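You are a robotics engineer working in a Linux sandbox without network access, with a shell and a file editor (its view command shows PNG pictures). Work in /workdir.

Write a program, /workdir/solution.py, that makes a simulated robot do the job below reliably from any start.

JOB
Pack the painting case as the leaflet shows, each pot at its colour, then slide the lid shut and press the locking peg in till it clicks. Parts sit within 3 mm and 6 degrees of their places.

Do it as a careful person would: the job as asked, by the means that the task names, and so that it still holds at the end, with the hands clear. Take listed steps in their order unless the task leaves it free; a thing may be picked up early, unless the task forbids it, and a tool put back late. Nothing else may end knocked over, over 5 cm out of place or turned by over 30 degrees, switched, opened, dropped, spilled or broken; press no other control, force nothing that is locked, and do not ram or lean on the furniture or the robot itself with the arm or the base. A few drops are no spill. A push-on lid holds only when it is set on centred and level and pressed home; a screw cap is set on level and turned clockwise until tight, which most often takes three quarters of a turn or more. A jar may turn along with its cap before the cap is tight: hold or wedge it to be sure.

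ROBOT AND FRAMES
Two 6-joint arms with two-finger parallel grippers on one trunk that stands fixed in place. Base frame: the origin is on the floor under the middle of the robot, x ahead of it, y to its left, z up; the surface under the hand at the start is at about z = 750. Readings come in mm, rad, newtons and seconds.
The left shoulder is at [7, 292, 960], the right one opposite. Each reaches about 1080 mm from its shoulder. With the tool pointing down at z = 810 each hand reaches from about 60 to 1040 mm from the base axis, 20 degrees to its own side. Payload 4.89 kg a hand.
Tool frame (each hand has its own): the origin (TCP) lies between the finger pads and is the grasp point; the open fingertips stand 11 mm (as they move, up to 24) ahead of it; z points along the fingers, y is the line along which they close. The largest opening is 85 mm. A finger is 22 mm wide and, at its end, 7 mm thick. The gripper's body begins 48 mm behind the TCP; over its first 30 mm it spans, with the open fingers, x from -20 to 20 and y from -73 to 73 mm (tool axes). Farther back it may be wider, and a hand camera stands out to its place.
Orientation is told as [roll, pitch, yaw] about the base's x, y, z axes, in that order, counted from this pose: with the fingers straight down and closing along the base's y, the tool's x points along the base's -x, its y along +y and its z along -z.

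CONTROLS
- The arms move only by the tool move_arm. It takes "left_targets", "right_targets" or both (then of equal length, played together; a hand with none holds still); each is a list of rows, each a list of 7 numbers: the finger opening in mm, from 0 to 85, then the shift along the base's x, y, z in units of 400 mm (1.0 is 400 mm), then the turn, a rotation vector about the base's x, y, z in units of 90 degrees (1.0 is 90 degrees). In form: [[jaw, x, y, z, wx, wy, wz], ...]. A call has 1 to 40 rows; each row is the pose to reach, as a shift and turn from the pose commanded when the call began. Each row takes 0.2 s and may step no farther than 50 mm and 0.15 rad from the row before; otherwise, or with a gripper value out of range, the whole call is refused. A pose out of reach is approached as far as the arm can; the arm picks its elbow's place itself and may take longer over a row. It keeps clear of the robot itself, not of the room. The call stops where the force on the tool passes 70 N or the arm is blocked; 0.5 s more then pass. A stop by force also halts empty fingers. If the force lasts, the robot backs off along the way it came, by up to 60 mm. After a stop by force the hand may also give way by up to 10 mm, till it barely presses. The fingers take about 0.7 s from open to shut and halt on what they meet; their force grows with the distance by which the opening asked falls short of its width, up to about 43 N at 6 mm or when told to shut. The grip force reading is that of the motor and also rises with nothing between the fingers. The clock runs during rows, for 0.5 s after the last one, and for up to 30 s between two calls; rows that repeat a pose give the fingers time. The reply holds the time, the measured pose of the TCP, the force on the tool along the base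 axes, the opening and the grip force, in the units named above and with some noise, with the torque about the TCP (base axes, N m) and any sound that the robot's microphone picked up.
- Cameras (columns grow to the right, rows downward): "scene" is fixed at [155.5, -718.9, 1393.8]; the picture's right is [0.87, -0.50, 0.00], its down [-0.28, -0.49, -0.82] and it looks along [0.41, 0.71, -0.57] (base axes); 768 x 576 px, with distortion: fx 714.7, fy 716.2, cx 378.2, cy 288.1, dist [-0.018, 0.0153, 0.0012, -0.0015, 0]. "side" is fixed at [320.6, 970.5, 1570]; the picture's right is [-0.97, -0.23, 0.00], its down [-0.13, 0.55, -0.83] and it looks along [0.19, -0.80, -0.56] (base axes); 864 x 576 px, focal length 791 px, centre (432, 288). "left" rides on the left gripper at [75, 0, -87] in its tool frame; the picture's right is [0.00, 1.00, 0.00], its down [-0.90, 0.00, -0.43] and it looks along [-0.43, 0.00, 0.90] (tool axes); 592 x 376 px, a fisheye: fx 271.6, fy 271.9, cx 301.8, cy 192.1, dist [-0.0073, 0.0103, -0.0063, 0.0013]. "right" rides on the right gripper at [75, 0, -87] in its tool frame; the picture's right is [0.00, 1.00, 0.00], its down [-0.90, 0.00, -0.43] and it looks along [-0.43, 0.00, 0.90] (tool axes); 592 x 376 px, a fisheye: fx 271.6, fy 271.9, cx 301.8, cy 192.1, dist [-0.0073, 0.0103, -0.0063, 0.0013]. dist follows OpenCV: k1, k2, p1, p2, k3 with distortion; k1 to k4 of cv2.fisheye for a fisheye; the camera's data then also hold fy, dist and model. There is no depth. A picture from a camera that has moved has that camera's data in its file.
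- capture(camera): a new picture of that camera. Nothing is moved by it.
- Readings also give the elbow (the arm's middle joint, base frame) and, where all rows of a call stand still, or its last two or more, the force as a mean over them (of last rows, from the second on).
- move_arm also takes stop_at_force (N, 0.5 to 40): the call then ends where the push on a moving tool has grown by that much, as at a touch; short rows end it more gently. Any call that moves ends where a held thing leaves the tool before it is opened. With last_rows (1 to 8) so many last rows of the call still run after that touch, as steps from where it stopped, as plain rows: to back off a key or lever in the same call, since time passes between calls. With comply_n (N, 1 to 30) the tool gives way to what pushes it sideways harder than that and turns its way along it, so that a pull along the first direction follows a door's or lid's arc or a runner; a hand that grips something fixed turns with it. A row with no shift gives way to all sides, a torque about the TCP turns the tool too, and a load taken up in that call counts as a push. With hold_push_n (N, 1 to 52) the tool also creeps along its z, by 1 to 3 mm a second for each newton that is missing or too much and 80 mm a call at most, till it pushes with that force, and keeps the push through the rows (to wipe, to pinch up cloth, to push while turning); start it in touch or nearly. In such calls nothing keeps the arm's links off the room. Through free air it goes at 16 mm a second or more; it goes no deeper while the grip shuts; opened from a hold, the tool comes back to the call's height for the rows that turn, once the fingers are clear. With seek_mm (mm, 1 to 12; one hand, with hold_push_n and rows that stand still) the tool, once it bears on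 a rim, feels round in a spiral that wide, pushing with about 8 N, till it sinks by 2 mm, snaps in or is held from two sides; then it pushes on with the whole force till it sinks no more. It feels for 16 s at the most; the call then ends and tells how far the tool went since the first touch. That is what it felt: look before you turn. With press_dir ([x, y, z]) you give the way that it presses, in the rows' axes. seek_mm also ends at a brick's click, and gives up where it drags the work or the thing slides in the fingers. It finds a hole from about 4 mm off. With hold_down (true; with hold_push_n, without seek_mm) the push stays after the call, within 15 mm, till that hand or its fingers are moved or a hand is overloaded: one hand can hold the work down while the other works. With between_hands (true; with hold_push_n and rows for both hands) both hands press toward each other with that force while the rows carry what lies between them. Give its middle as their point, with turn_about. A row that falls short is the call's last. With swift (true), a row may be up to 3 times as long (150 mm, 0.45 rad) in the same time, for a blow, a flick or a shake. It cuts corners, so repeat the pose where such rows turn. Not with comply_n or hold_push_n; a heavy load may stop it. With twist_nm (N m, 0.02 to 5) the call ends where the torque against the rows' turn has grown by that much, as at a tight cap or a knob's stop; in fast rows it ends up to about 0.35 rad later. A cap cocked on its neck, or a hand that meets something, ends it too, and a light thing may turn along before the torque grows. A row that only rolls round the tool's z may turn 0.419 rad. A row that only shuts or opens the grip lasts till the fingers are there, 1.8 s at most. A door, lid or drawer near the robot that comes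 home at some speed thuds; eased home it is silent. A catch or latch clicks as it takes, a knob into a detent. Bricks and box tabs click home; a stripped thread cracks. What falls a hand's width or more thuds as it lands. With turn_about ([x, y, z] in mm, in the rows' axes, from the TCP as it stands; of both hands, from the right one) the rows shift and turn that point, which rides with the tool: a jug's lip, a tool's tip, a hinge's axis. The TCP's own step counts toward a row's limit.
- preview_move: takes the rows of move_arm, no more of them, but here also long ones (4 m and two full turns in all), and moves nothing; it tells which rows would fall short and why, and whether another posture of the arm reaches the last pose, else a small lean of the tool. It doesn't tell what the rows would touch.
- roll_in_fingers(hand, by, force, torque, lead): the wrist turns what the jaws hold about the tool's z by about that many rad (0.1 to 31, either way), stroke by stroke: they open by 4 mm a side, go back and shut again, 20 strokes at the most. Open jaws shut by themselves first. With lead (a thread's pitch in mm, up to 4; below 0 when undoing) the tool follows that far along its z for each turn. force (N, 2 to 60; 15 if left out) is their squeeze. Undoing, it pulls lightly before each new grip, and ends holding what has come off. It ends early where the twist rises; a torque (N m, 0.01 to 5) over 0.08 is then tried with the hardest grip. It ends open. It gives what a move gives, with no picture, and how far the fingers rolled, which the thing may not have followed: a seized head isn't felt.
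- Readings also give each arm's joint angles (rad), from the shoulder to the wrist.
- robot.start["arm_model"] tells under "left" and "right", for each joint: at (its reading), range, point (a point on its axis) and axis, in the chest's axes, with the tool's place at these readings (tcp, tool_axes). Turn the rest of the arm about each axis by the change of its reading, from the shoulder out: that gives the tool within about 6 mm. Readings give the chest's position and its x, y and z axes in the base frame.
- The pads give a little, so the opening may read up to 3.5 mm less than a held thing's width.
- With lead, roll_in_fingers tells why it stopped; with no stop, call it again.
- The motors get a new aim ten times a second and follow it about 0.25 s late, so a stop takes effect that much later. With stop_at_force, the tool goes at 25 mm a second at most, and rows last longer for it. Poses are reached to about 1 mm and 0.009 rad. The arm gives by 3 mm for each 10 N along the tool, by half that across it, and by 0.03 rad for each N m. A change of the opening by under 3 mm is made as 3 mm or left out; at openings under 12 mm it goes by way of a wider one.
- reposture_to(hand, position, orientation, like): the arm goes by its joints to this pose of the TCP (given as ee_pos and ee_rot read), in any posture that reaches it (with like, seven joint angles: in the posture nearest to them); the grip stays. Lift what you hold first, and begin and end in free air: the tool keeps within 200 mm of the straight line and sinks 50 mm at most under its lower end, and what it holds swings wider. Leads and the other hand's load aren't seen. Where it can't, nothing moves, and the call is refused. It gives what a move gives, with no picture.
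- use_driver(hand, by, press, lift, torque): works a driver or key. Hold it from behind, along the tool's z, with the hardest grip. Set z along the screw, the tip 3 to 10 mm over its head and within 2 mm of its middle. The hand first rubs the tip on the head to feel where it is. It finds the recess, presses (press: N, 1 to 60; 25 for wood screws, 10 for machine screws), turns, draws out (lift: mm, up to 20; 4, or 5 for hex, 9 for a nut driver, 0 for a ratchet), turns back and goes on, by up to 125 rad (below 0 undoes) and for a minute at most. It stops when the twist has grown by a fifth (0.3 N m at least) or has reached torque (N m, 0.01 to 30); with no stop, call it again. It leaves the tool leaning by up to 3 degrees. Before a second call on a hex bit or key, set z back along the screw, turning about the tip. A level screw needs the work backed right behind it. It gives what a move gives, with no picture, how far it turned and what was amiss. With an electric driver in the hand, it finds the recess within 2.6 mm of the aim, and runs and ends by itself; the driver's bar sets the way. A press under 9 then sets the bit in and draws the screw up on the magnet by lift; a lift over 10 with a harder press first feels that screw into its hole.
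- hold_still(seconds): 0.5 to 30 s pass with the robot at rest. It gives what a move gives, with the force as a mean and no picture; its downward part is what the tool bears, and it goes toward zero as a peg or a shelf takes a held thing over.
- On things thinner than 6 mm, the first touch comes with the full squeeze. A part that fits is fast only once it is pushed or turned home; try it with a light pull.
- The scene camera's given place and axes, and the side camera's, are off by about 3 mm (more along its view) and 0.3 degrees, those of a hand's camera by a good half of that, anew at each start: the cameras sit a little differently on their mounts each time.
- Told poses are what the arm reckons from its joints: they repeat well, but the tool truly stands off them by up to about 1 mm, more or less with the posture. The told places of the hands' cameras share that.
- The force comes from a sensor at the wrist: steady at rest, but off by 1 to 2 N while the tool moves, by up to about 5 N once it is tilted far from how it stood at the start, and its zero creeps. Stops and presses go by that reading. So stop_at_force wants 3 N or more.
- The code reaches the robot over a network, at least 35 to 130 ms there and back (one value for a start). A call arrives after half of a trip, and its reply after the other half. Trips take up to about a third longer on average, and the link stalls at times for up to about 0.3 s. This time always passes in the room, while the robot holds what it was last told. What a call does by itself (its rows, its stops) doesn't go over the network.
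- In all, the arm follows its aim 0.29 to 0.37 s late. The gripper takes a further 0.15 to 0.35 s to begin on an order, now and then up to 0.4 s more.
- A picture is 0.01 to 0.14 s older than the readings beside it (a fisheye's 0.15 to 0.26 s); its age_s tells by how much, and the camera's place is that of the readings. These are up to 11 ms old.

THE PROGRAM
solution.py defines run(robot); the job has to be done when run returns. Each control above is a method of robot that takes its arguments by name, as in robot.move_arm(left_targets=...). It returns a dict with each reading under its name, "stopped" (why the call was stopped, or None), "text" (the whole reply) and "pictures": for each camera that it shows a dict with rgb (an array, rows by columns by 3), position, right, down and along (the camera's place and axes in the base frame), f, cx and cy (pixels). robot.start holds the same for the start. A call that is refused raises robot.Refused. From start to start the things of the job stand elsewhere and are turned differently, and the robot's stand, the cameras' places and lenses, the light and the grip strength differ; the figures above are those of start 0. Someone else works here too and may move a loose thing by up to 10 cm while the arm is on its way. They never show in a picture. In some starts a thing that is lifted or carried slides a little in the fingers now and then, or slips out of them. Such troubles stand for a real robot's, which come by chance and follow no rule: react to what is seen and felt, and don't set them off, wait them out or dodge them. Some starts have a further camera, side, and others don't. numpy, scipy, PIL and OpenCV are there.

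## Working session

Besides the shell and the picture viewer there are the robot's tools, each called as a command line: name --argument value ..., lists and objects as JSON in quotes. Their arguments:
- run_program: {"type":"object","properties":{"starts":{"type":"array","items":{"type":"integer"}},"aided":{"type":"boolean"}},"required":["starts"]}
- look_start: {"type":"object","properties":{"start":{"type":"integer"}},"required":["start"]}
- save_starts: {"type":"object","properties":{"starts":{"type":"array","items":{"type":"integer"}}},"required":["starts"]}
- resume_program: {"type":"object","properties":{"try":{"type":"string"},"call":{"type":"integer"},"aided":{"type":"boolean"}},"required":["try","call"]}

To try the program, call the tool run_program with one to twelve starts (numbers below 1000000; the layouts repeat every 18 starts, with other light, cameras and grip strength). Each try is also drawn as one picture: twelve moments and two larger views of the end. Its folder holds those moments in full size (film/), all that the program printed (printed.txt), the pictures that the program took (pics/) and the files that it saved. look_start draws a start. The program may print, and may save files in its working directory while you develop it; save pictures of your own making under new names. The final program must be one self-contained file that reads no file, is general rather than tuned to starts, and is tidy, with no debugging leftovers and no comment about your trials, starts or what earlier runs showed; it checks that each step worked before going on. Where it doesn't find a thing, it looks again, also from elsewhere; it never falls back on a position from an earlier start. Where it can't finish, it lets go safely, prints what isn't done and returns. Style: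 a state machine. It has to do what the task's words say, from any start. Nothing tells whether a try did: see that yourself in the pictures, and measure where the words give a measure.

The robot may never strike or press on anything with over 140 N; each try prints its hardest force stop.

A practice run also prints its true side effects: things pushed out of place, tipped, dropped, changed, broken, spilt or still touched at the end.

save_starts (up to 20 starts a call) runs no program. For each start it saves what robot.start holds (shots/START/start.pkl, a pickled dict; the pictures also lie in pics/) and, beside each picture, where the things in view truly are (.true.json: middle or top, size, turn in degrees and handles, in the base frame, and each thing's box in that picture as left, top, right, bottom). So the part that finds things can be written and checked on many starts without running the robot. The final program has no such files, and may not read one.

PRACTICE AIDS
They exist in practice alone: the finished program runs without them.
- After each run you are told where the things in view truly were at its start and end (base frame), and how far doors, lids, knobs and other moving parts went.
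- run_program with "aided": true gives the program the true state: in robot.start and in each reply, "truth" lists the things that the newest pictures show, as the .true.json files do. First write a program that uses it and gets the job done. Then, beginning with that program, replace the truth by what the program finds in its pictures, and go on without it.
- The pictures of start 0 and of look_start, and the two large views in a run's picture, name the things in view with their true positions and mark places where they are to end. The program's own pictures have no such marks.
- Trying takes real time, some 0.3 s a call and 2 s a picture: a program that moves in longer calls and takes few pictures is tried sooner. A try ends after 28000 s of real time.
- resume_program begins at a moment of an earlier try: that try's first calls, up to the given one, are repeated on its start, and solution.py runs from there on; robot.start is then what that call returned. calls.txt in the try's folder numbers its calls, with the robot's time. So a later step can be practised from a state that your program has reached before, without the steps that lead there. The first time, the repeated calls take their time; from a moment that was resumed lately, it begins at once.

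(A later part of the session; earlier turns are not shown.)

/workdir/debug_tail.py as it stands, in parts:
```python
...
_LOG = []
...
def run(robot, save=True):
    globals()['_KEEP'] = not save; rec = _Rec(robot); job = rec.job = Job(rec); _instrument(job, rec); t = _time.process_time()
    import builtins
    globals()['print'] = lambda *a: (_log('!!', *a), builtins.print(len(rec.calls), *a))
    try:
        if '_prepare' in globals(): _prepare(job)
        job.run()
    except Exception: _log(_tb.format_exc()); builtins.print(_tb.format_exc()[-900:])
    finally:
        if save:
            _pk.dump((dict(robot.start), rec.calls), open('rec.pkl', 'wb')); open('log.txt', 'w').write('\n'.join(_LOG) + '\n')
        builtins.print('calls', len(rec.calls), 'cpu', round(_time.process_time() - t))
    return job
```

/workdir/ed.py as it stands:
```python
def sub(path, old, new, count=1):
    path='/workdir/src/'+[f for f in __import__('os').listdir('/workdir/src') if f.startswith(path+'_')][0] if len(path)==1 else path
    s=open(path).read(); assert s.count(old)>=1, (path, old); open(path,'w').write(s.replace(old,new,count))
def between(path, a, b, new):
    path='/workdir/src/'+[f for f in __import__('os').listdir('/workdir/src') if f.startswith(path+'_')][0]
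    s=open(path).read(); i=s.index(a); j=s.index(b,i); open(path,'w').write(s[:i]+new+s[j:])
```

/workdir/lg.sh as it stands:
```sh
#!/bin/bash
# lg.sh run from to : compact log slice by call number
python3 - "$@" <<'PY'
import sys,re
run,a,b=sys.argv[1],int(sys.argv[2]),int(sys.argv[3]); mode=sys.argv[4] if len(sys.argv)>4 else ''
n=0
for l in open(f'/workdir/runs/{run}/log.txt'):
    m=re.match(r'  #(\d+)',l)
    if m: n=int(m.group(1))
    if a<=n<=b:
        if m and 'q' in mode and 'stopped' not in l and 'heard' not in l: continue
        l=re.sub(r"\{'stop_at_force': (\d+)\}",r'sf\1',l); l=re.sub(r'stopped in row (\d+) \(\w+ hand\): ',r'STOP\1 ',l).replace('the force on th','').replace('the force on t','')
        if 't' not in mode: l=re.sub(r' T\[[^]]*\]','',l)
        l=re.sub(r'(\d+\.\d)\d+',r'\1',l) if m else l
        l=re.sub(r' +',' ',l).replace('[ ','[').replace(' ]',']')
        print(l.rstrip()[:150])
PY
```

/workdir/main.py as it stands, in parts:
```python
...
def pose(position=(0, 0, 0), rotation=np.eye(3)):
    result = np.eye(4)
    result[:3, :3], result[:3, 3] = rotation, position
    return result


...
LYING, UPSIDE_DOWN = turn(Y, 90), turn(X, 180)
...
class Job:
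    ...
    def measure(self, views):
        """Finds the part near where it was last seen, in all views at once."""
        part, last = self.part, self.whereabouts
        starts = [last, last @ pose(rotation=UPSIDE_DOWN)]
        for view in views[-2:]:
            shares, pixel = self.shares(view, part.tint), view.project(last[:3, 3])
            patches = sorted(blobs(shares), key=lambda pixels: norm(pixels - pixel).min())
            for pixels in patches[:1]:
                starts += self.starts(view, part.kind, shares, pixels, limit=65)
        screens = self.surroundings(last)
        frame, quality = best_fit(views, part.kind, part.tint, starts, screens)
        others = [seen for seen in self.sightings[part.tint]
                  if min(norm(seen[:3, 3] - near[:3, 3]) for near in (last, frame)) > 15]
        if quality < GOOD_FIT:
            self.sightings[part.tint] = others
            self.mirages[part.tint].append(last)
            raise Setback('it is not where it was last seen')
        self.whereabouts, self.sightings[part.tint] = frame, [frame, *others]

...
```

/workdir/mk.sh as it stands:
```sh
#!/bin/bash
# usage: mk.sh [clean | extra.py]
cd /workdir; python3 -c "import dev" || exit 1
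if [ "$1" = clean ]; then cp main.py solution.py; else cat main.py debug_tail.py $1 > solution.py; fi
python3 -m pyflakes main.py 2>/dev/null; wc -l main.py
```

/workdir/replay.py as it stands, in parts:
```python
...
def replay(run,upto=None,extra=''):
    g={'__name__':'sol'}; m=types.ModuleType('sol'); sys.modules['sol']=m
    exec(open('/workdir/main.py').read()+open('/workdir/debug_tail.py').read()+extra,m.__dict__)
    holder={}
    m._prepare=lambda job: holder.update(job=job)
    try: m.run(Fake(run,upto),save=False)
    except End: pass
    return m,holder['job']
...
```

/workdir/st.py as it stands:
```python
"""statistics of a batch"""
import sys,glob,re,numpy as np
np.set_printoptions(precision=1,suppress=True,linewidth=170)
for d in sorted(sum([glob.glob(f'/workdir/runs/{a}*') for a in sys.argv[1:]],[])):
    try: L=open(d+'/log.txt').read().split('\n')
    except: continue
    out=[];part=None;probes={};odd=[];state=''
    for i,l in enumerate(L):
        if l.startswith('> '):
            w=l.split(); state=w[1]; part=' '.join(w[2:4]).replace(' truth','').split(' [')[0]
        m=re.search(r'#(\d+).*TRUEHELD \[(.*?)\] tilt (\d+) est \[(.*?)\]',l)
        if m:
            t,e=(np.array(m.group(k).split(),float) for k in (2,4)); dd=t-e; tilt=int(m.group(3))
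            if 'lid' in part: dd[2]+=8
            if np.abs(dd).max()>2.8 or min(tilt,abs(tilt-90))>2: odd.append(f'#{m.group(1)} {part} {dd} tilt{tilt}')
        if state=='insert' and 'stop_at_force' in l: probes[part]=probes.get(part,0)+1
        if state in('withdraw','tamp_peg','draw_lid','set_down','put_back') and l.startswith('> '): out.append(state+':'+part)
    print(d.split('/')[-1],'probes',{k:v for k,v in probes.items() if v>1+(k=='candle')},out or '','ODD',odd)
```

run_program --starts '[22,23,25,29,31,32,33,34]' --aided true

```text
start 22: the program ran to its end; ended at 393 s after 221 calls; force stops 0; side effects: none; picture: runs/014_start22/film.png
truly, at the start (base frame, mm): notched rib middle [730.0, 125.0, 772.0], turned -90.0 degrees; notched rib middle [730.0, 175.0, 772.0], turned -90.0 degrees; blank candle middle [547.0, 179.0, 778.0], turned 0.0 degrees; blank candle middle [599.0, 179.0, 778.0], turned 0.0 degrees; kit brush middle [785.0, -314.0, 777.0], turned 180.0 degrees; red paint pot middle [590.0, -327.0, 774.0], turned -164.0 degrees; green paint pot middle [690.0, -241.0, 774.0], turned 51.0 degrees; blue paint pot middle [719.0, -424.0, 774.0], turned 149.0 degrees; yellow paint pot middle [613.0, -238.0, 774.0], turned 16.0 degrees; sliding lid middle [570.0, -83.0, 777.0], turned -90.0 degrees; locking peg middle [491.0, -289.0, 766.0], turned -7.0 degrees; case kit board middle [670.0, -65.0, 764.0], turned -90.0 degrees; painting case middle [715.0, -69.0, 783.0], turned -90.0 degrees
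truly, at the end (base frame, mm): notched rib middle [715.0, -138.0, 777.0], turned -90.0 degrees; notched rib middle [715.0, -72.0, 777.0], turned -90.0 degrees; blank candle middle [680.0, -108.0, 784.0], turned 180.0 degrees; blank candle middle [750.0, -108.0, 784.0], turned 0.0 degrees; kit brush middle [715.0, -106.0, 785.0], turned 180.0 degrees; red paint pot middle [739.0, 26.0, 779.0], turned -164.0 degrees; green paint pot middle [739.0, -7.0, 779.0], turned 51.0 degrees; blue paint pot middle [690.0, 27.0, 779.0], turned 148.0 degrees; yellow paint pot middle [691.0, -8.0, 779.0], turned 15.0 degrees; sliding lid middle [570.0, -83.0, 777.0], turned -90.0 degrees; locking peg middle [491.0, -289.0, 766.0], turned -7.0 degrees; painting case middle [715.0, -69.0, 783.0], turned -90.0 degrees; case kit board middle [670.0, -65.0, 764.0], turned -90.0 degrees; tea towel middle [922.0, 550.0, 753.0], its own corners [[1036.0, 717.0, 751.0], [1031.0, 715.0, 753.0], [1032.0, 708.0, 754.0], [1032.0, 704.0, 756.0]], 26% lying open
168 lid: it lies so that it cannot be gripped
174 lid: it lies so that it cannot be gripped
180 lid: it lies so that it cannot be gripped
186 lid: it lies so that it cannot be gripped
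192 lid: it lies so that it cannot be gripped
198 lid: it lies so that it cannot be gripped
204 lid: it lies so that it cannot be gripped
210 lid: it lies so that it cannot be gripped
216 lid: it lies so that it cannot be gripped
218 Stopping: the lid could not be put in its place
221 Not in place: lid, peg
calls 221 cpu 26

start 23: the program ran to its end; ended at 401 s after 223 calls; force stops 0; side effects: none; picture: runs/014_start23/film.png
truly, at the start (base frame, mm): notched rib middle [630.0, 175.0, 772.0], turned -90.0 degrees; notched rib middle [630.0, 225.0, 772.0], turned -90.0 degrees; blank candle middle [447.0, 229.0, 778.0], turned 0.0 degrees; blank candle middle [499.0, 229.0, 778.0], turned 0.0 degrees; kit brush middle [686.0, -264.0, 777.0], turned -180.0 degrees; red paint pot middle [501.0, -353.0, 774.0], turned -174.0 degrees; green paint pot middle [569.0, -174.0, 774.0], turned -109.0 degrees; blue paint pot middle [653.0, -304.0, 774.0], turned 175.0 degrees; yellow paint pot middle [491.0, -261.0, 774.0], turned -134.0 degrees; sliding lid middle [470.0, -33.0, 777.0], turned -90.0 degrees; locking peg middle [423.0, -212.0, 775.0], turned -151.0 degrees; painting case middle [615.0, -19.0, 783.0], turned -90.0 degrees; case kit board middle [570.0, -15.0, 764.0], turned -90.0 degrees; case leaflet middle [889.0, -25.0, 883.0], turned -88.0 degrees
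truly, at the end (base frame, mm): notched rib middle [614.0, -87.0, 777.0], turned -90.0 degrees; notched rib middle [614.0, -21.0, 777.0], turned -90.0 degrees; blank candle middle [580.0, -57.0, 784.0], turned -180.0 degrees; blank candle middle [649.0, -57.0, 784.0], turned 0.0 degrees; kit brush middle [614.0, -55.0, 785.0], turned -180.0 degrees; red paint pot middle [638.0, 77.0, 779.0], turned -173.0 degrees; green paint pot middle [638.0, 44.0, 779.0], turned -108.0 degrees; blue paint pot middle [590.0, 77.0, 779.0], turned 175.0 degrees; yellow paint pot middle [590.0, 44.0, 779.0], turned -133.0 degrees; sliding lid middle [470.0, -33.0, 777.0], turned -90.0 degrees; locking peg middle [423.0, -212.0, 775.0], turned -151.0 degrees; painting case middle [614.0, -19.0, 783.0], turned -90.0 degrees; case kit board middle [570.0, -15.0, 764.0], turned -90.0 degrees; tea towel middle [821.0, 600.0, 753.0], its own corners [[935.0, 767.0, 751.0], [931.0, 765.0, 753.0], [932.0, 759.0, 754.0], [932.0, 754.0, 756.0]], 26% lying open
170 lid: it lies so that it cannot be gripped
176 lid: it lies so that it cannot be gripped
182 lid: it lies so that it cannot be gripped
188 lid: it lies so that it cannot be gripped
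194 lid: it lies so that it cannot be gripped
200 lid: it lies so that it cannot be gripped
206 lid: it lies so that it cannot be gripped
212 lid: it lies so that it cannot be gripped
218 lid: it lies so that it cannot be gripped
220 Stopping: the lid could not be put in its place
223 Not in place: lid, peg
calls 223 cpu 27

start 25: the program ran to its end; ended at 397 s after 222 calls; force stops 0; side effects: none; picture: runs/014_start25/film.png
truly, at the start (base frame, mm): notched rib middle [630.0, 275.0, 772.0], turned -90.0 degrees; notched rib middle [630.0, 325.0, 772.0], turned -90.0 degrees; blank candle middle [447.0, 329.0, 778.0], turned 0.0 degrees; blank candle middle [499.0, 329.0, 778.0], turned 0.0 degrees; kit brush middle [685.0, -164.0, 777.0], turned 180.0 degrees; red paint pot middle [567.0, -273.0, 774.0], turned 31.0 degrees; green paint pot middle [603.0, -82.0, 774.0], turned 117.0 degrees; blue paint pot middle [607.0, -196.0, 774.0], turned 42.0 degrees; yellow paint pot middle [528.0, -154.0, 774.0], turned 107.0 degrees; sliding lid middle [470.0, 67.0, 777.0], turned -90.0 degrees; locking peg middle [408.0, -163.0, 775.0], turned 27.0 degrees; painting case middle [615.0, 81.0, 783.0], turned -90.0 degrees; case kit board middle [570.0, 85.0, 764.0], turned -90.0 degrees; case leaflet middle [876.0, 25.0, 883.0], turned -97.0 degrees
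truly, at the end (base frame, mm): notched rib middle [614.0, 13.0, 777.0], turned -90.0 degrees; notched rib middle [614.0, 79.0, 777.0], turned -90.0 degrees; blank candle middle [578.0, 43.0, 784.0], turned 0.0 degrees; blank candle middle [649.0, 42.0, 784.0], turned 0.0 degrees; kit brush middle [614.0, 44.0, 785.0], turned -180.0 degrees; red paint pot middle [638.0, 177.0, 779.0], turned 32.0 degrees; green paint pot middle [639.0, 143.0, 779.0], turned 118.0 degrees; blue paint pot middle [590.0, 177.0, 779.0], turned 41.0 degrees; yellow paint pot middle [590.0, 143.0, 779.0], turned 102.0 degrees; sliding lid middle [470.0, 67.0, 777.0], turned -90.0 degrees; locking peg middle [408.0, -163.0, 775.0], turned 27.0 degrees; painting case middle [614.0, 81.0, 783.0], turned -90.0 degrees; case kit board middle [570.0, 85.0, 764.0], turned -90.0 degrees; tea towel middle [822.0, 700.0, 753.0], its own corners [[936.0, 867.0, 751.0], [931.0, 865.0, 753.0], [932.0, 858.0, 754.0], [932.0, 854.0, 756.0]], 26% lying open
169 lid: it lies so that it cannot be gripped
175 lid: it lies so that it cannot be gripped
181 lid: it lies so that it cannot be gripped
187 lid: it lies so that it cannot be gripped
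193 lid: it lies so that it cannot be gripped
199 lid: it lies so that it cannot be gripped
205 lid: it lies so that it cannot be gripped
211 lid: it lies so that it cannot be gripped
217 lid: it lies so that it cannot be gripped
219 Stopping: the lid could not be put in its place
222 Not in place: lid, peg
calls 222 cpu 27

start 29: the program ran to its end; ended at 397 s after 221 calls; force stops 0; side effects: none; picture: runs/014_start29/film.png
truly, at the start (base frame, mm): notched rib middle [630.0, 175.0, 772.0], turned -90.0 degrees; notched rib middle [630.0, 225.0, 772.0], turned -90.0 degrees; blank candle middle [447.0, 229.0, 778.0], turned 0.0 degrees; blank candle middle [499.0, 229.0, 778.0], turned 0.0 degrees; kit brush middle [686.0, -264.0, 777.0], turned -180.0 degrees; red paint pot middle [505.0, -364.0, 774.0], turned -30.0 degrees; green paint pot middle [599.0, -219.0, 774.0], turned -166.0 degrees; blue paint pot middle [612.0, -334.0, 774.0], turned -105.0 degrees; yellow paint pot middle [497.0, -207.0, 774.0], turned 145.0 degrees; sliding lid middle [470.0, -33.0, 777.0], turned -90.0 degrees; locking peg middle [479.0, -253.0, 775.0], turned 8.0 degrees; painting case middle [615.0, -19.0, 783.0], turned -90.0 degrees; case kit board middle [570.0, -15.0, 764.0], turned -90.0 degrees; case leaflet middle [889.0, -85.0, 883.0], turned -81.0 degrees
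truly, at the end (base frame, mm): notched rib middle [614.0, -87.0, 777.0], turned -90.0 degrees; notched rib middle [614.0, -21.0, 777.0], turned -90.0 degrees; blank candle middle [580.0, -58.0, 784.0], turned -180.0 degrees; blank candle middle [650.0, -57.0, 784.0], turned 0.0 degrees; kit brush middle [615.0, -55.0, 785.0], turned -180.0 degrees; red paint pot middle [639.0, 77.0, 779.0], turned -31.0 degrees; green paint pot middle [639.0, 43.0, 779.0], turned -166.0 degrees; blue paint pot middle [590.0, 77.0, 779.0], turned -105.0 degrees; yellow paint pot middle [591.0, 43.0, 779.0], turned 146.0 degrees; sliding lid middle [470.0, -33.0, 777.0], turned -90.0 degrees; locking peg middle [479.0, -253.0, 775.0], turned 8.0 degrees; painting case middle [614.0, -19.0, 783.0], turned -90.0 degrees; case kit board middle [570.0, -15.0, 764.0], turned -90.0 degrees; tea towel middle [821.0, 600.0, 753.0], its own corners [[935.0, 767.0, 751.0], [931.0, 765.0, 753.0], [932.0, 759.0, 754.0], [932.0, 754.0, 756.0]], 26% lying open
168 lid: it lies so that it cannot be gripped
174 lid: it lies so that it cannot be gripped
180 lid: it lies so that it cannot be gripped
186 lid: it lies so that it cannot be gripped
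192 lid: it lies so that it cannot be gripped
198 lid: it lies so that it cannot be gripped
204 lid: it lies so that it cannot be gripped
210 lid: it lies so that it cannot be gripped
216 lid: it lies so that it cannot be gripped
218 Stopping: the lid could not be put in its place
221 Not in place: lid, peg
calls 221 cpu 25

start 31: the program ran to its end; ended at 394 s after 229 calls; force stops 0; side effects: none; picture: runs/014_start31/film.png
truly, at the start (base frame, mm): notched rib middle [580.0, 75.0, 772.0], turned -90.0 degrees; notched rib middle [580.0, 125.0, 772.0], turned -90.0 degrees; blank candle middle [397.0, 129.0, 778.0], turned 0.0 degrees; blank candle middle [449.0, 129.0, 778.0], turned 0.0 degrees; kit brush middle [636.0, -364.0, 777.0], turned -180.0 degrees; red paint pot middle [454.0, -360.0, 774.0], turned -144.0 degrees; green paint pot middle [578.0, -331.0, 774.0], turned 144.0 degrees; blue paint pot middle [531.0, -462.0, 774.0], turned -108.0 degrees; yellow paint pot middle [505.0, -333.0, 774.0], turned 171.0 degrees; sliding lid middle [420.0, -133.0, 777.0], turned -90.0 degrees; locking peg middle [414.0, -296.0, 775.0], turned 14.0 degrees; painting case middle [565.0, -119.0, 783.0], turned -90.0 degrees; case kit board middle [520.0, -115.0, 764.0], turned -90.0 degrees; case leaflet middle [837.0, -166.0, 883.0], turned -97.0 degrees; lantern hood middle [820.0, 100.0, 1435.0], turned -90.0 degrees
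truly, at the end (base frame, mm): notched rib middle [565.0, -187.0, 777.0], turned -90.0 degrees; notched rib middle [565.0, -121.0, 777.0], turned -90.0 degrees; blank candle middle [530.0, -157.0, 784.0], turned -180.0 degrees; blank candle middle [600.0, -157.0, 784.0], turned -1.0 degrees; kit brush middle [565.0, -155.0, 785.0], turned 180.0 degrees; red paint pot middle [588.0, -23.0, 779.0], turned -144.0 degrees; green paint pot middle [588.0, -57.0, 779.0], turned 144.0 degrees; blue paint pot middle [540.0, -22.0, 779.0], turned -110.0 degrees; yellow paint pot middle [540.0, -56.0, 779.0], turned 171.0 degrees; sliding lid middle [420.0, -133.0, 777.0], turned -90.0 degrees; locking peg middle [414.0, -296.0, 775.0], turned 14.0 degrees; painting case middle [564.0, -119.0, 783.0], turned -90.0 degrees; case kit board middle [520.0, -115.0, 764.0], turned -90.0 degrees; tea towel middle [771.0, 500.0, 753.0], its own corners [[886.0, 667.0, 751.0], [881.0, 665.0, 753.0], [882.0, 659.0, 754.0], [882.0, 654.0, 756.0]], 26% lying open
59 blue pot: it is not where it was last seen
176 lid: it lies so that it cannot be gripped
182 lid: it lies so that it cannot be gripped
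188 lid: it lies so that it cannot be gripped
194 lid: it lies so that it cannot be gripped
200 lid: it lies so that it cannot be gripped
206 lid: it lies so that it cannot be gripped
212 lid: it lies so that it cannot be gripped
218 lid: it lies so that it cannot be gripped
224 lid: it lies so that it cannot be gripped
226 Stopping: the lid could not be put in its place
229 Not in place: lid, peg
calls 229 cpu 29

start 32: the program ran to its end; ended at 399 s after 221 calls; force stops 0; side effects: none; picture: runs/014_start32/film.png
truly, at the start (base frame, mm): notched rib middle [680.0, 225.0, 772.0], turned -90.0 degrees; notched rib middle [680.0, 275.0, 772.0], turned -90.0 degrees; blank candle middle [497.0, 279.0, 778.0], turned 0.0 degrees; blank candle middle [549.0, 279.0, 778.0], turned 0.0 degrees; kit brush middle [735.0, -214.0, 777.0], turned 180.0 degrees; red paint pot middle [641.0, -285.0, 774.0], turned 45.0 degrees; green paint pot middle [680.0, -143.0, 774.0], turned 174.0 degrees; blue paint pot middle [665.0, -225.0, 774.0], turned -90.0 degrees; yellow paint pot middle [536.0, -141.0, 774.0], turned -23.0 degrees; sliding lid middle [520.0, 17.0, 777.0], turned -90.0 degrees; locking peg middle [470.0, -184.0, 775.0], turned 162.0 degrees; painting case middle [665.0, 31.0, 783.0], turned -90.0 degrees; case kit board middle [620.0, 35.0, 764.0], turned -90.0 degrees
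truly, at the end (base frame, mm): notched rib middle [664.0, -37.0, 777.0], turned -90.0 degrees; notched rib middle [664.0, 29.0, 777.0], turned -90.0 degrees; blank candle middle [630.0, -7.0, 784.0], turned 180.0 degrees; blank candle middle [700.0, -8.0, 784.0], turned 0.0 degrees; kit brush middle [664.0, -5.0, 785.0], turned -180.0 degrees; red paint pot middle [689.0, 127.0, 779.0], turned 45.0 degrees; green paint pot middle [689.0, 93.0, 779.0], turned 173.0 degrees; blue paint pot middle [641.0, 127.0, 779.0], turned -90.0 degrees; yellow paint pot middle [641.0, 93.0, 779.0], turned -22.0 degrees; sliding lid middle [520.0, 17.0, 777.0], turned -90.0 degrees; locking peg middle [470.0, -184.0, 775.0], turned 162.0 degrees; painting case middle [664.0, 31.0, 783.0], turned -90.0 degrees; case kit board middle [620.0, 35.0, 764.0], turned -90.0 degrees; tea towel middle [872.0, 650.0, 753.0], its own corners [[986.0, 817.0, 751.0], [981.0, 815.0, 753.0], [982.0, 808.0, 754.0], [982.0, 804.0, 756.0]], 26% lying open
168 lid: it lies so that it cannot be gripped
174 lid: it lies so that it cannot be gripped
180 lid: it lies so that it cannot be gripped
186 lid: it lies so that it cannot be gripped
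192 lid: it lies so that it cannot be gripped
198 lid: it lies so that it cannot be gripped
204 lid: it lies so that it cannot be gripped
210 lid: it lies so that it cannot be gripped
216 lid: it lies so that it cannot be gripped
218 Stopping: the lid could not be put in its place
221 Not in place: lid, peg
calls 221 cpu 27

start 33: the program ran to its end; ended at 392 s after 221 calls; force stops 0; side effects: none; picture: runs/014_start33/film.png
truly, at the start (base frame, mm): notched rib middle [680.0, 225.0, 772.0], turned -90.0 degrees; notched rib middle [680.0, 275.0, 772.0], turned -90.0 degrees; blank candle middle [497.0, 279.0, 778.0], turned 0.0 degrees; blank candle middle [549.0, 279.0, 778.0], turned 0.0 degrees; kit brush middle [735.0, -214.0, 777.0], turned -180.0 degrees; red paint pot middle [565.0, -300.0, 774.0], turned 65.0 degrees; green paint pot middle [665.0, -155.0, 774.0], turned -90.0 degrees; blue paint pot middle [653.0, -258.0, 774.0], turned -112.0 degrees; yellow paint pot middle [619.0, -175.0, 774.0], turned -136.0 degrees; sliding lid middle [520.0, 17.0, 777.0], turned -90.0 degrees; locking peg middle [454.0, -201.0, 775.0], turned 89.0 degrees; painting case middle [665.0, 31.0, 783.0], turned -90.0 degrees; case kit board middle [620.0, 35.0, 764.0], turned -90.0 degrees; case leaflet middle [922.0, 136.0, 883.0], turned -88.0 degrees
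truly, at the end (base frame, mm): notched rib middle [664.0, -36.0, 777.0], turned -90.0 degrees; notched rib middle [664.0, 30.0, 777.0], turned -90.0 degrees; blank candle middle [629.0, -7.0, 784.0], turned -180.0 degrees; blank candle middle [699.0, -7.0, 784.0], turned 0.0 degrees; kit brush middle [664.0, -4.0, 785.0], turned -180.0 degrees; red paint pot middle [687.0, 127.0, 779.0], turned 58.0 degrees; green paint pot middle [687.0, 94.0, 779.0], turned -90.0 degrees; blue paint pot middle [639.0, 128.0, 779.0], turned -112.0 degrees; yellow paint pot middle [640.0, 94.0, 779.0], turned -125.0 degrees; sliding lid middle [520.0, 18.0, 777.0], turned -90.0 degrees; locking peg middle [454.0, -201.0, 775.0], turned 89.0 degrees; painting case middle [664.0, 32.0, 783.0], turned -90.0 degrees; case kit board middle [620.0, 35.0, 764.0], turned -90.0 degrees; tea towel middle [871.0, 650.0, 753.0], its own corners [[985.0, 817.0, 751.0], [981.0, 816.0, 753.0], [982.0, 809.0, 754.0], [982.0, 804.0, 756.0]], 26% lying open; case leaflet middle [922.0, 136.0, 883.0], turned -88.0 degrees
168 lid: it lies so that it cannot be gripped
174 lid: it lies so that it cannot be gripped
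180 lid: it lies so that it cannot be gripped
186 lid: it lies so that it cannot be gripped
192 lid: it lies so that it cannot be gripped
198 lid: it lies so that it cannot be gripped
204 lid: it lies so that it cannot be gripped
210 lid: it lies so that it cannot be gripped
216 lid: it lies so that it cannot be gripped
218 Stopping: the lid could not be put in its place
221 Not in place: lid, peg
calls 221 cpu 26

start 34: the program ran to its end; ended at 422 s after 232 calls; force stops 0; side effects: none; picture: runs/014_start34/film.png
truly, at the start (base frame, mm): notched rib middle [630.0, 75.0, 772.0], turned -90.0 degrees; notched rib middle [630.0, 125.0, 772.0], turned -90.0 degrees; blank candle middle [447.0, 129.0, 778.0], turned 0.0 degrees; blank candle middle [499.0, 129.0, 778.0], turned 0.0 degrees; kit brush middle [685.0, -364.0, 777.0], turned 180.0 degrees; red paint pot middle [491.0, -416.0, 774.0], turned 13.0 degrees; green paint pot middle [598.0, -323.0, 774.0], turned 134.0 degrees; blue paint pot middle [587.0, -451.0, 774.0], turned 89.0 degrees; yellow paint pot middle [502.0, -265.0, 774.0], turned 26.0 degrees; sliding lid middle [455.0, -90.0, 777.0], turned 90.0 degrees; locking peg middle [451.0, -284.0, 775.0], turned -147.0 degrees; painting case middle [615.0, -119.0, 783.0], turned -90.0 degrees; case kit board middle [570.0, -115.0, 764.0], turned -90.0 degrees; case leaflet middle [880.0, -147.0, 883.0], turned -94.0 degrees
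truly, at the end (base frame, mm): notched rib middle [614.0, -121.0, 777.0], turned -90.0 degrees; notched rib middle [614.0, -187.0, 777.0], turned -90.0 degrees; blank candle middle [580.0, -157.0, 784.0], turned -180.0 degrees; blank candle middle [649.0, -158.0, 784.0], turned 0.0 degrees; kit brush middle [614.0, -156.0, 785.0], turned -180.0 degrees; red paint pot middle [638.0, -23.0, 779.0], turned 12.0 degrees; green paint pot middle [638.0, -57.0, 779.0], turned 134.0 degrees; blue paint pot middle [590.0, -24.0, 779.0], turned 89.0 degrees; yellow paint pot middle [590.0, -57.0, 779.0], turned 26.0 degrees; sliding lid middle [455.0, -90.0, 777.0], turned 90.0 degrees; locking peg middle [451.0, -284.0, 775.0], turned -147.0 degrees; painting case middle [614.0, -119.0, 783.0], turned -90.0 degrees; case kit board middle [570.0, -115.0, 764.0], turned -90.0 degrees; tea towel middle [822.0, 500.0, 753.0], its own corners [[936.0, 667.0, 751.0], [931.0, 665.0, 753.0], [932.0, 658.0, 754.0], [932.0, 654.0, 756.0]], 26% lying open
24 rib: it is not where it was last seen
179 lid: it lies so that it cannot be gripped
185 lid: it lies so that it cannot be gripped
191 lid: it lies so that it cannot be gripped
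197 lid: it lies so that it cannot be gripped
203 lid: it lies so that it cannot be gripped
209 lid: it lies so that it cannot be gripped
215 lid: it lies so that it cannot be gripped
221 lid: it lies so that it cannot be gripped
227 lid: it lies so that it cannot be gripped
229 Stopping: the lid could not be put in its place
232 Not in place: lid, peg
calls 232 cpu 28
```

```bash
cd /workdir && python3 - <<'E'
from ed import *
sub('i',"        starts = [last, last @ pose(rotation=UPSIDE_DOWN)]\n","        starts = [last, last @ pose(rotation=UPSIDE_DOWN)] if part.kind.round else [last]\n")
sub('debug_tail.py',"builtins.print(len(rec.calls), *a))","sum(l == _LOG[-1] for l in _LOG) > 2 or builtins.print(len(rec.calls), *a))")
E
./mk.sh; python3 st.py 014; python3 - <<'E'
from replay import *
m,job=replay('014_start34',180); print('\n'.join(l[:120] for l in m._LOG[-7:]))
E
./lg.sh 014_start34 19 27 | cut -c1-120
```

```text
1602 main.py
014_start22 probes {}  ODD []
014_start23 probes {}  ODD []
014_start25 probes {}  ODD ['#94 yellow pot [ 0.9 -1.1  3. ] tilt1']
014_start29 probes {}  ODD []
014_start31 probes {}  ODD []
014_start32 probes {}  ODD []
014_start33 probes {}  ODD []
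014_start34 probes {'green pot': 2}  ODD []
24 rib: it is not where it was last seen
diverged at 180 move_arm move_arm
calls 179 cpu 24
  #176 318.1 r7 p[-105.23   55.08  119.29] r[ -0.11   0.11 -89.5 ] F[-0.5, 0.0, -0.5] T[0.01, -0.07, -0.02] w85.1   
  #177 capture right TRUE [-159.14   27.15   16.78] yaw 90.0 tilt 0
    best pink 1 2 0.82 [-158.9    29.07   10.25] z[0.01 0.   1.  ] x[-1.   -0.01  0.01]
  #178 320.4 r6 p[-158.63   56.68   83.79] r[ -0.4   -0.29 -90.01] F[-0.1, 0.5, -0.4] T[-0.07, -0.02, -0.02] w32.0   
  #179 capture right TRUE [-159.14   27.15   16.78] yaw 90.0 tilt 0
    best pink 2 4 0.75 [-159.3    28.82    9.66] z[0. 0. 1.] x[-1.   -0.01  0.  ]
> grasp lid 
 #19 39.1 l16 p[0.1 49.7 105.6] r[-0.1 -0.1 89.9] F[-0.2, 0.1, 0.4] w85.1
 #20 capture left
 calib 1.0 [615.68 -118.19 759.19] [0.01 -0.05 -2.18 -0.1 0.08 -0.16]
 #21 43.7 l16 p[-73.6 219.3 214.2] r[0.1 0. -0.1] F[0.2, 0.5, 0.3] w85.1
 #22 capture left
 best white 1 2 0.95 [-168.99 246.89 17.58] z[-0.01 1. -0.01] x[-0. -0.01 -1.]
 best white 1 2 0.95 [-116.73 247.12 17.71] z[-0.01 1. 0.] x[-0. 0. -1.]
 best white 1 1 0.1 [-210.72 350.8 -19.38] z[-0.01 -1. -0.01] x[-0.01 0.01 -1.]
 best pink 1 1 0.95 [-159.39 27.86 11.32] z[0. -0. 1.] x[-1. -0.01 0.]
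 best brown 1 2 0.77 [15.03 244.38 10.24] z[0. 0. 1.] x[-1. -0.01 0.]
 best brown 1 2 0.76 [14.59 193.86 11.66] z[-0.02 0.03 1.] x[1. 0. 0.02]
 best brown 1 4 0.91 [-226.53 -17.42 10.47] z[0.22 0.01 0.98] x[-0.01 1. -0.01]
 best brass 1 4 0.5 [-12.85 55.84 23.54] z[0.91 0.41 -0.] x[-0. -0. -1.]
> choose rib
> search rib
> locate rib
 #23 48.6 l16 p[-158.6 -16.2 106.1] r[-12.3 -0.4 -89.3] F[0.0, 1.5, 0.3] w85.1
 #24 capture left TRUE [14.4 192.6 12.0] yaw -90.0 tilt 0
 best brown 1 2 0.0 [-226.08 -21.66 3.2] z[0.22 0.03 0.98] x[-0.01 1. -0.02]
!! rib: it is not where it was last seen
> recover rib truth [15.02 192.64 12.08] -90.0 0
 #25 52.9 l16 p[-169.6 -17.3 214.1] r[0. 0.1 -0.2] F[-0.2, 0.1, 0.2] w85.1
 #26 capture left
 best yellow 1 4 0.9 [-111.71 -147.01 14.04] z[-0.02 0.02 1.] x[1. -0.06 0.02]
 best yellow 1 4 0.15 [-171.51 -170.53 16.49] z[0.03 0.02 1.] x[1. 0.02 -0.03]
 best green 1 4 0.97 [-14.34 -204.68 12.89] z[-0.02 0. 1.] x[1. 0.02 0.02]
 best white 1 2 0.96 [-169.47 248.86 16.87] z[-0.01 1. -0.01] x[0. -0.01 -1.]
 best pink 1 1 0.88 [-160.98 27.68 10.87] z[0. -0. 1.] x[-1. -0.01 0.]
 best brown 1 2 0.56 [-231.57 37.29 13.88] z[0.22 0.02 0.97] x[-0. 1. -0.02]
 best brass 1 3 0.78 [-162.61 -166.95 13.4] z[0.02 -0.01 1.] x[1. 0.02 -0.02]
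 best brass 1 4 0.51 [-45.19 185.59 15.92] z[-0.02 0.04 -1.] x[1. 0.05 -0.02]
> search rib
> locate rib
 #27 56.6 l11 p[17.1 188.8 114.7] r[-0.1 0.2 0.5] F[0.3, -0.1, 0.1] w85.1
```

```bash
cd /workdir && ls && wc -l src/*.py && cat mk.sh && cat debug_tail.py
```

```text
a.png
aided1.py
aided2.py
b.png
collect.py
debug_tail.py
dev.py
ed.py
fit0.py
fits.pkl
geo.py
inhand.pkl
leaf0.png
leaf1.png
leaf2.png
leaf3.png
lg.sh
lib0.py
m0.png
m1.png
m1.py
main.py
mk.sh
mkresume.py
mont.py
mounts.pkl
pics
replay.py
resume.pkl
resume.py
runs
shots
show.py
solution.py
src
src_011
st.py
start0
t1.py
t10.py
t11.py
t12.py
t13.py
t2.py
t3.py
t4.py
t5.py
t6.py
t7.py
t8.py
t9.py
tab.py
tab2.py
v1.py
v2.py
v3.py
v4.py
  155 src/a_geometry.py
  102 src/b_kit.py
  177 src/c_view.py
  144 src/e_case.py
  128 src/f_parts.py
  113 src/g_arm.py
  163 src/h_grips.py
  620 src/i_job.py
 1602 total
#!/bin/bash
# usage: mk.sh [clean | extra.py]
cd /workdir; python3 -c "import dev" || exit 1
if [ "$1" = clean ]; then cp main.py solution.py; else cat main.py debug_tail.py $1 > solution.py; fi
python3 -m pyflakes main.py 2>/dev/null; wc -l main.py


# ======================= development recorder (not part of the final program) =======================
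import pickle as _pk, traceback as _tb, time as _time
np.set_printoptions(precision=2, suppress=True, linewidth=170)
_LOG = []
def _log(*a): _LOG.append(' '.join(str(x) for x in a))
class _Rec:
    def __init__(s, robot):
        s.r = robot; s.calls = []; s.start = robot.start; s.Refused = robot.Refused; s.job = None; s.truth = robot.start.get('truth')
    def __getattr__(s, name):
        f = getattr(s.r, name)
        def g(**kw):
            try: r = f(**kw)
            except s.Refused as e:
                s.calls.append((name, kw, str(e))); _log('   REFUSED', e); raise
            s.calls.append((name, kw, dict(r))); n = len(s.calls)
            if r.get('truth'): s.truth = r['truth']
            if name == 'capture':
                o = ''; job = s.job
                if r.get('truth') and job.part and (job.arm.gripped_width or job.state_name == 'locate'):
                    ts = [t for t in r['truth'] if t['name'].endswith(job.part.kind.name) and (job.part.kind is not POT or t['name'].startswith(job.part.tint))]
                    if ts:
                        t = min(ts, key=lambda t: norm(np.array(t['centre']) - job.arm.tool[:3, 3]))
                        if job.arm.gripped_width: o = f"TRUEHELD {carry(inverse(job.arm.tool), t['centre'])} tilt {t['tilt']} est {job.held[:3, 3]}"
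                        else: o = f"TRUE {carry(inverse(job.case), t['centre'])} yaw {t['yaw']} tilt {t['tilt']}"
                _log(f'  #{n} capture', kw['camera'], o)
            elif name == 'preview_move': _log(f'  #{n} preview', r['text'][:300])
            else:
                side = kw.get('hand') or ('left' if 'left_targets' in kw else 'right'); rows = kw.get(side + '_targets', [])
                c = s.job.case[:3, 3] if s.job.case is not None else 0
                extra = [l[:150] for l in r['text'].split('\n') if l and not l.startswith(('left_', 'right_', 'chest', 'clock', 'left joints', 'right joints', 'stopped'))]
                _log(f"  #{n} {r['clock']} {side[0]}{len(rows)} p{np.array(r[side+'_ee_pos'])-c} r{np.degrees(r[side+'_ee_rot'])} F{r[side+'_force']} T{r[side+'_torque']} w{r[side+'_width']}",
                     {k: v for k, v in kw.items() if 'targets' not in k} or '', (r['stopped'] or '')[:45], extra or '')
            return r
        return g
def _rel(job, f):
    f = inverse(job.case) @ f; return f'{f[:3, 3]} z{f[:3, 2]} x{f[:3, 0]}'
def _instrument(job, rec):
    g = globals()
    def wrap(name, show):
        f = g.get('_o_' + name) or g[name]; g['_o_' + name] = f
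        def w(*a, **k):
            r = f(*a, **k); show(r, *a, **k); return r
        g[name] = w
    def who(): return [f.name for f in _tb.extract_stack()[-6:-2]]
    def s_fit(r, views, kind, tint, guess, *a, **k):
        w = who()
        if 'best_fit' not in w:
            ax = k.get('axes', np.eye(3)); d = difference(r[0], guess); _log('    fit', tint, round(r[1], 2), ax.T @ d[:3], ax.T @ d[3:])
            if _KEEP: _FITS.append((len(rec.calls), w[-1], views, kind, tint, r[0], r[1]))
    def s_best(r, views, kind, tint, starts, screens):
        if r[0] is not None:
            _log('    best', tint, len(views), len(starts), round(r[1], 2), _rel(job, r[0])); _KEEP and _FITS.append((len(rec.calls), who()[-1], list(views), kind, tint, r[0], r[1]))
    wrap('fit_part', s_fit); wrap('best_fit', s_best)
    wrap('fit_case', lambda r, v, guess, *a, **k: _log('    case', round(r[1], 2), difference(r[0], guess)[[0, 1, 2, 5]]) if 'calibrate' not in who() else None)
    wrap('calibrate', lambda r, views, *a, **k: _log('    calib', round(r[1], 2), r[0][:3, 3], views[0].mount.error))
    for name in STATES:
        def mk(name, f):
            def w():
                o = ''; job.state_name = name
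                if job.part and rec.truth and name in ('recover', 'note_packed'):
                    ts = [t for t in rec.truth if t['name'].endswith(job.part.kind.name) and (job.part.kind is not POT or t['name'].startswith(job.part.tint))]
                    if ts:
                        t = min(ts, key=lambda t: norm(np.array(t['centre']) - job.arm.tool[:3, 3])); o = f"truth {np.array(t['centre']) - job.case[:3, 3]} {t['yaw']} {t['tilt']}"
                _log('>', name, job.part.name if job.part else '', o); return f()
            return w
        if hasattr(job, name): setattr(job, name, mk(name, getattr(job, name)))
STATES = 'find_case calibrate choose search locate grasp align enter_rib withdraw set_down insert slide_lid enter_lid draw_lid tamp_peg put_back press_peg release check note_packed recover finish hand_over put_down review'.split()
_FITS = []; _KEEP = False
def run(robot, save=True):
    globals()['_KEEP'] = not save; rec = _Rec(robot); job = rec.job = Job(rec); _instrument(job, rec); t = _time.process_time()
    import builtins
    globals()['print'] = lambda *a: (_log('!!', *a), sum(l == _LOG[-1] for l in _LOG) > 2 or builtins.print(len(rec.calls), *a))
    try:
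        if '_prepare' in globals(): _prepare(job)
        job.run()
    except Exception: _log(_tb.format_exc()); builtins.print(_tb.format_exc()[-900:])
    finally:
        if save:
            _pk.dump((dict(robot.start), rec.calls), open('rec.pkl', 'wb')); open('log.txt', 'w').write('\n'.join(_LOG) + '\n')
        builtins.print('calls', len(rec.calls), 'cpu', round(_time.process_time() - t))
    return job
```

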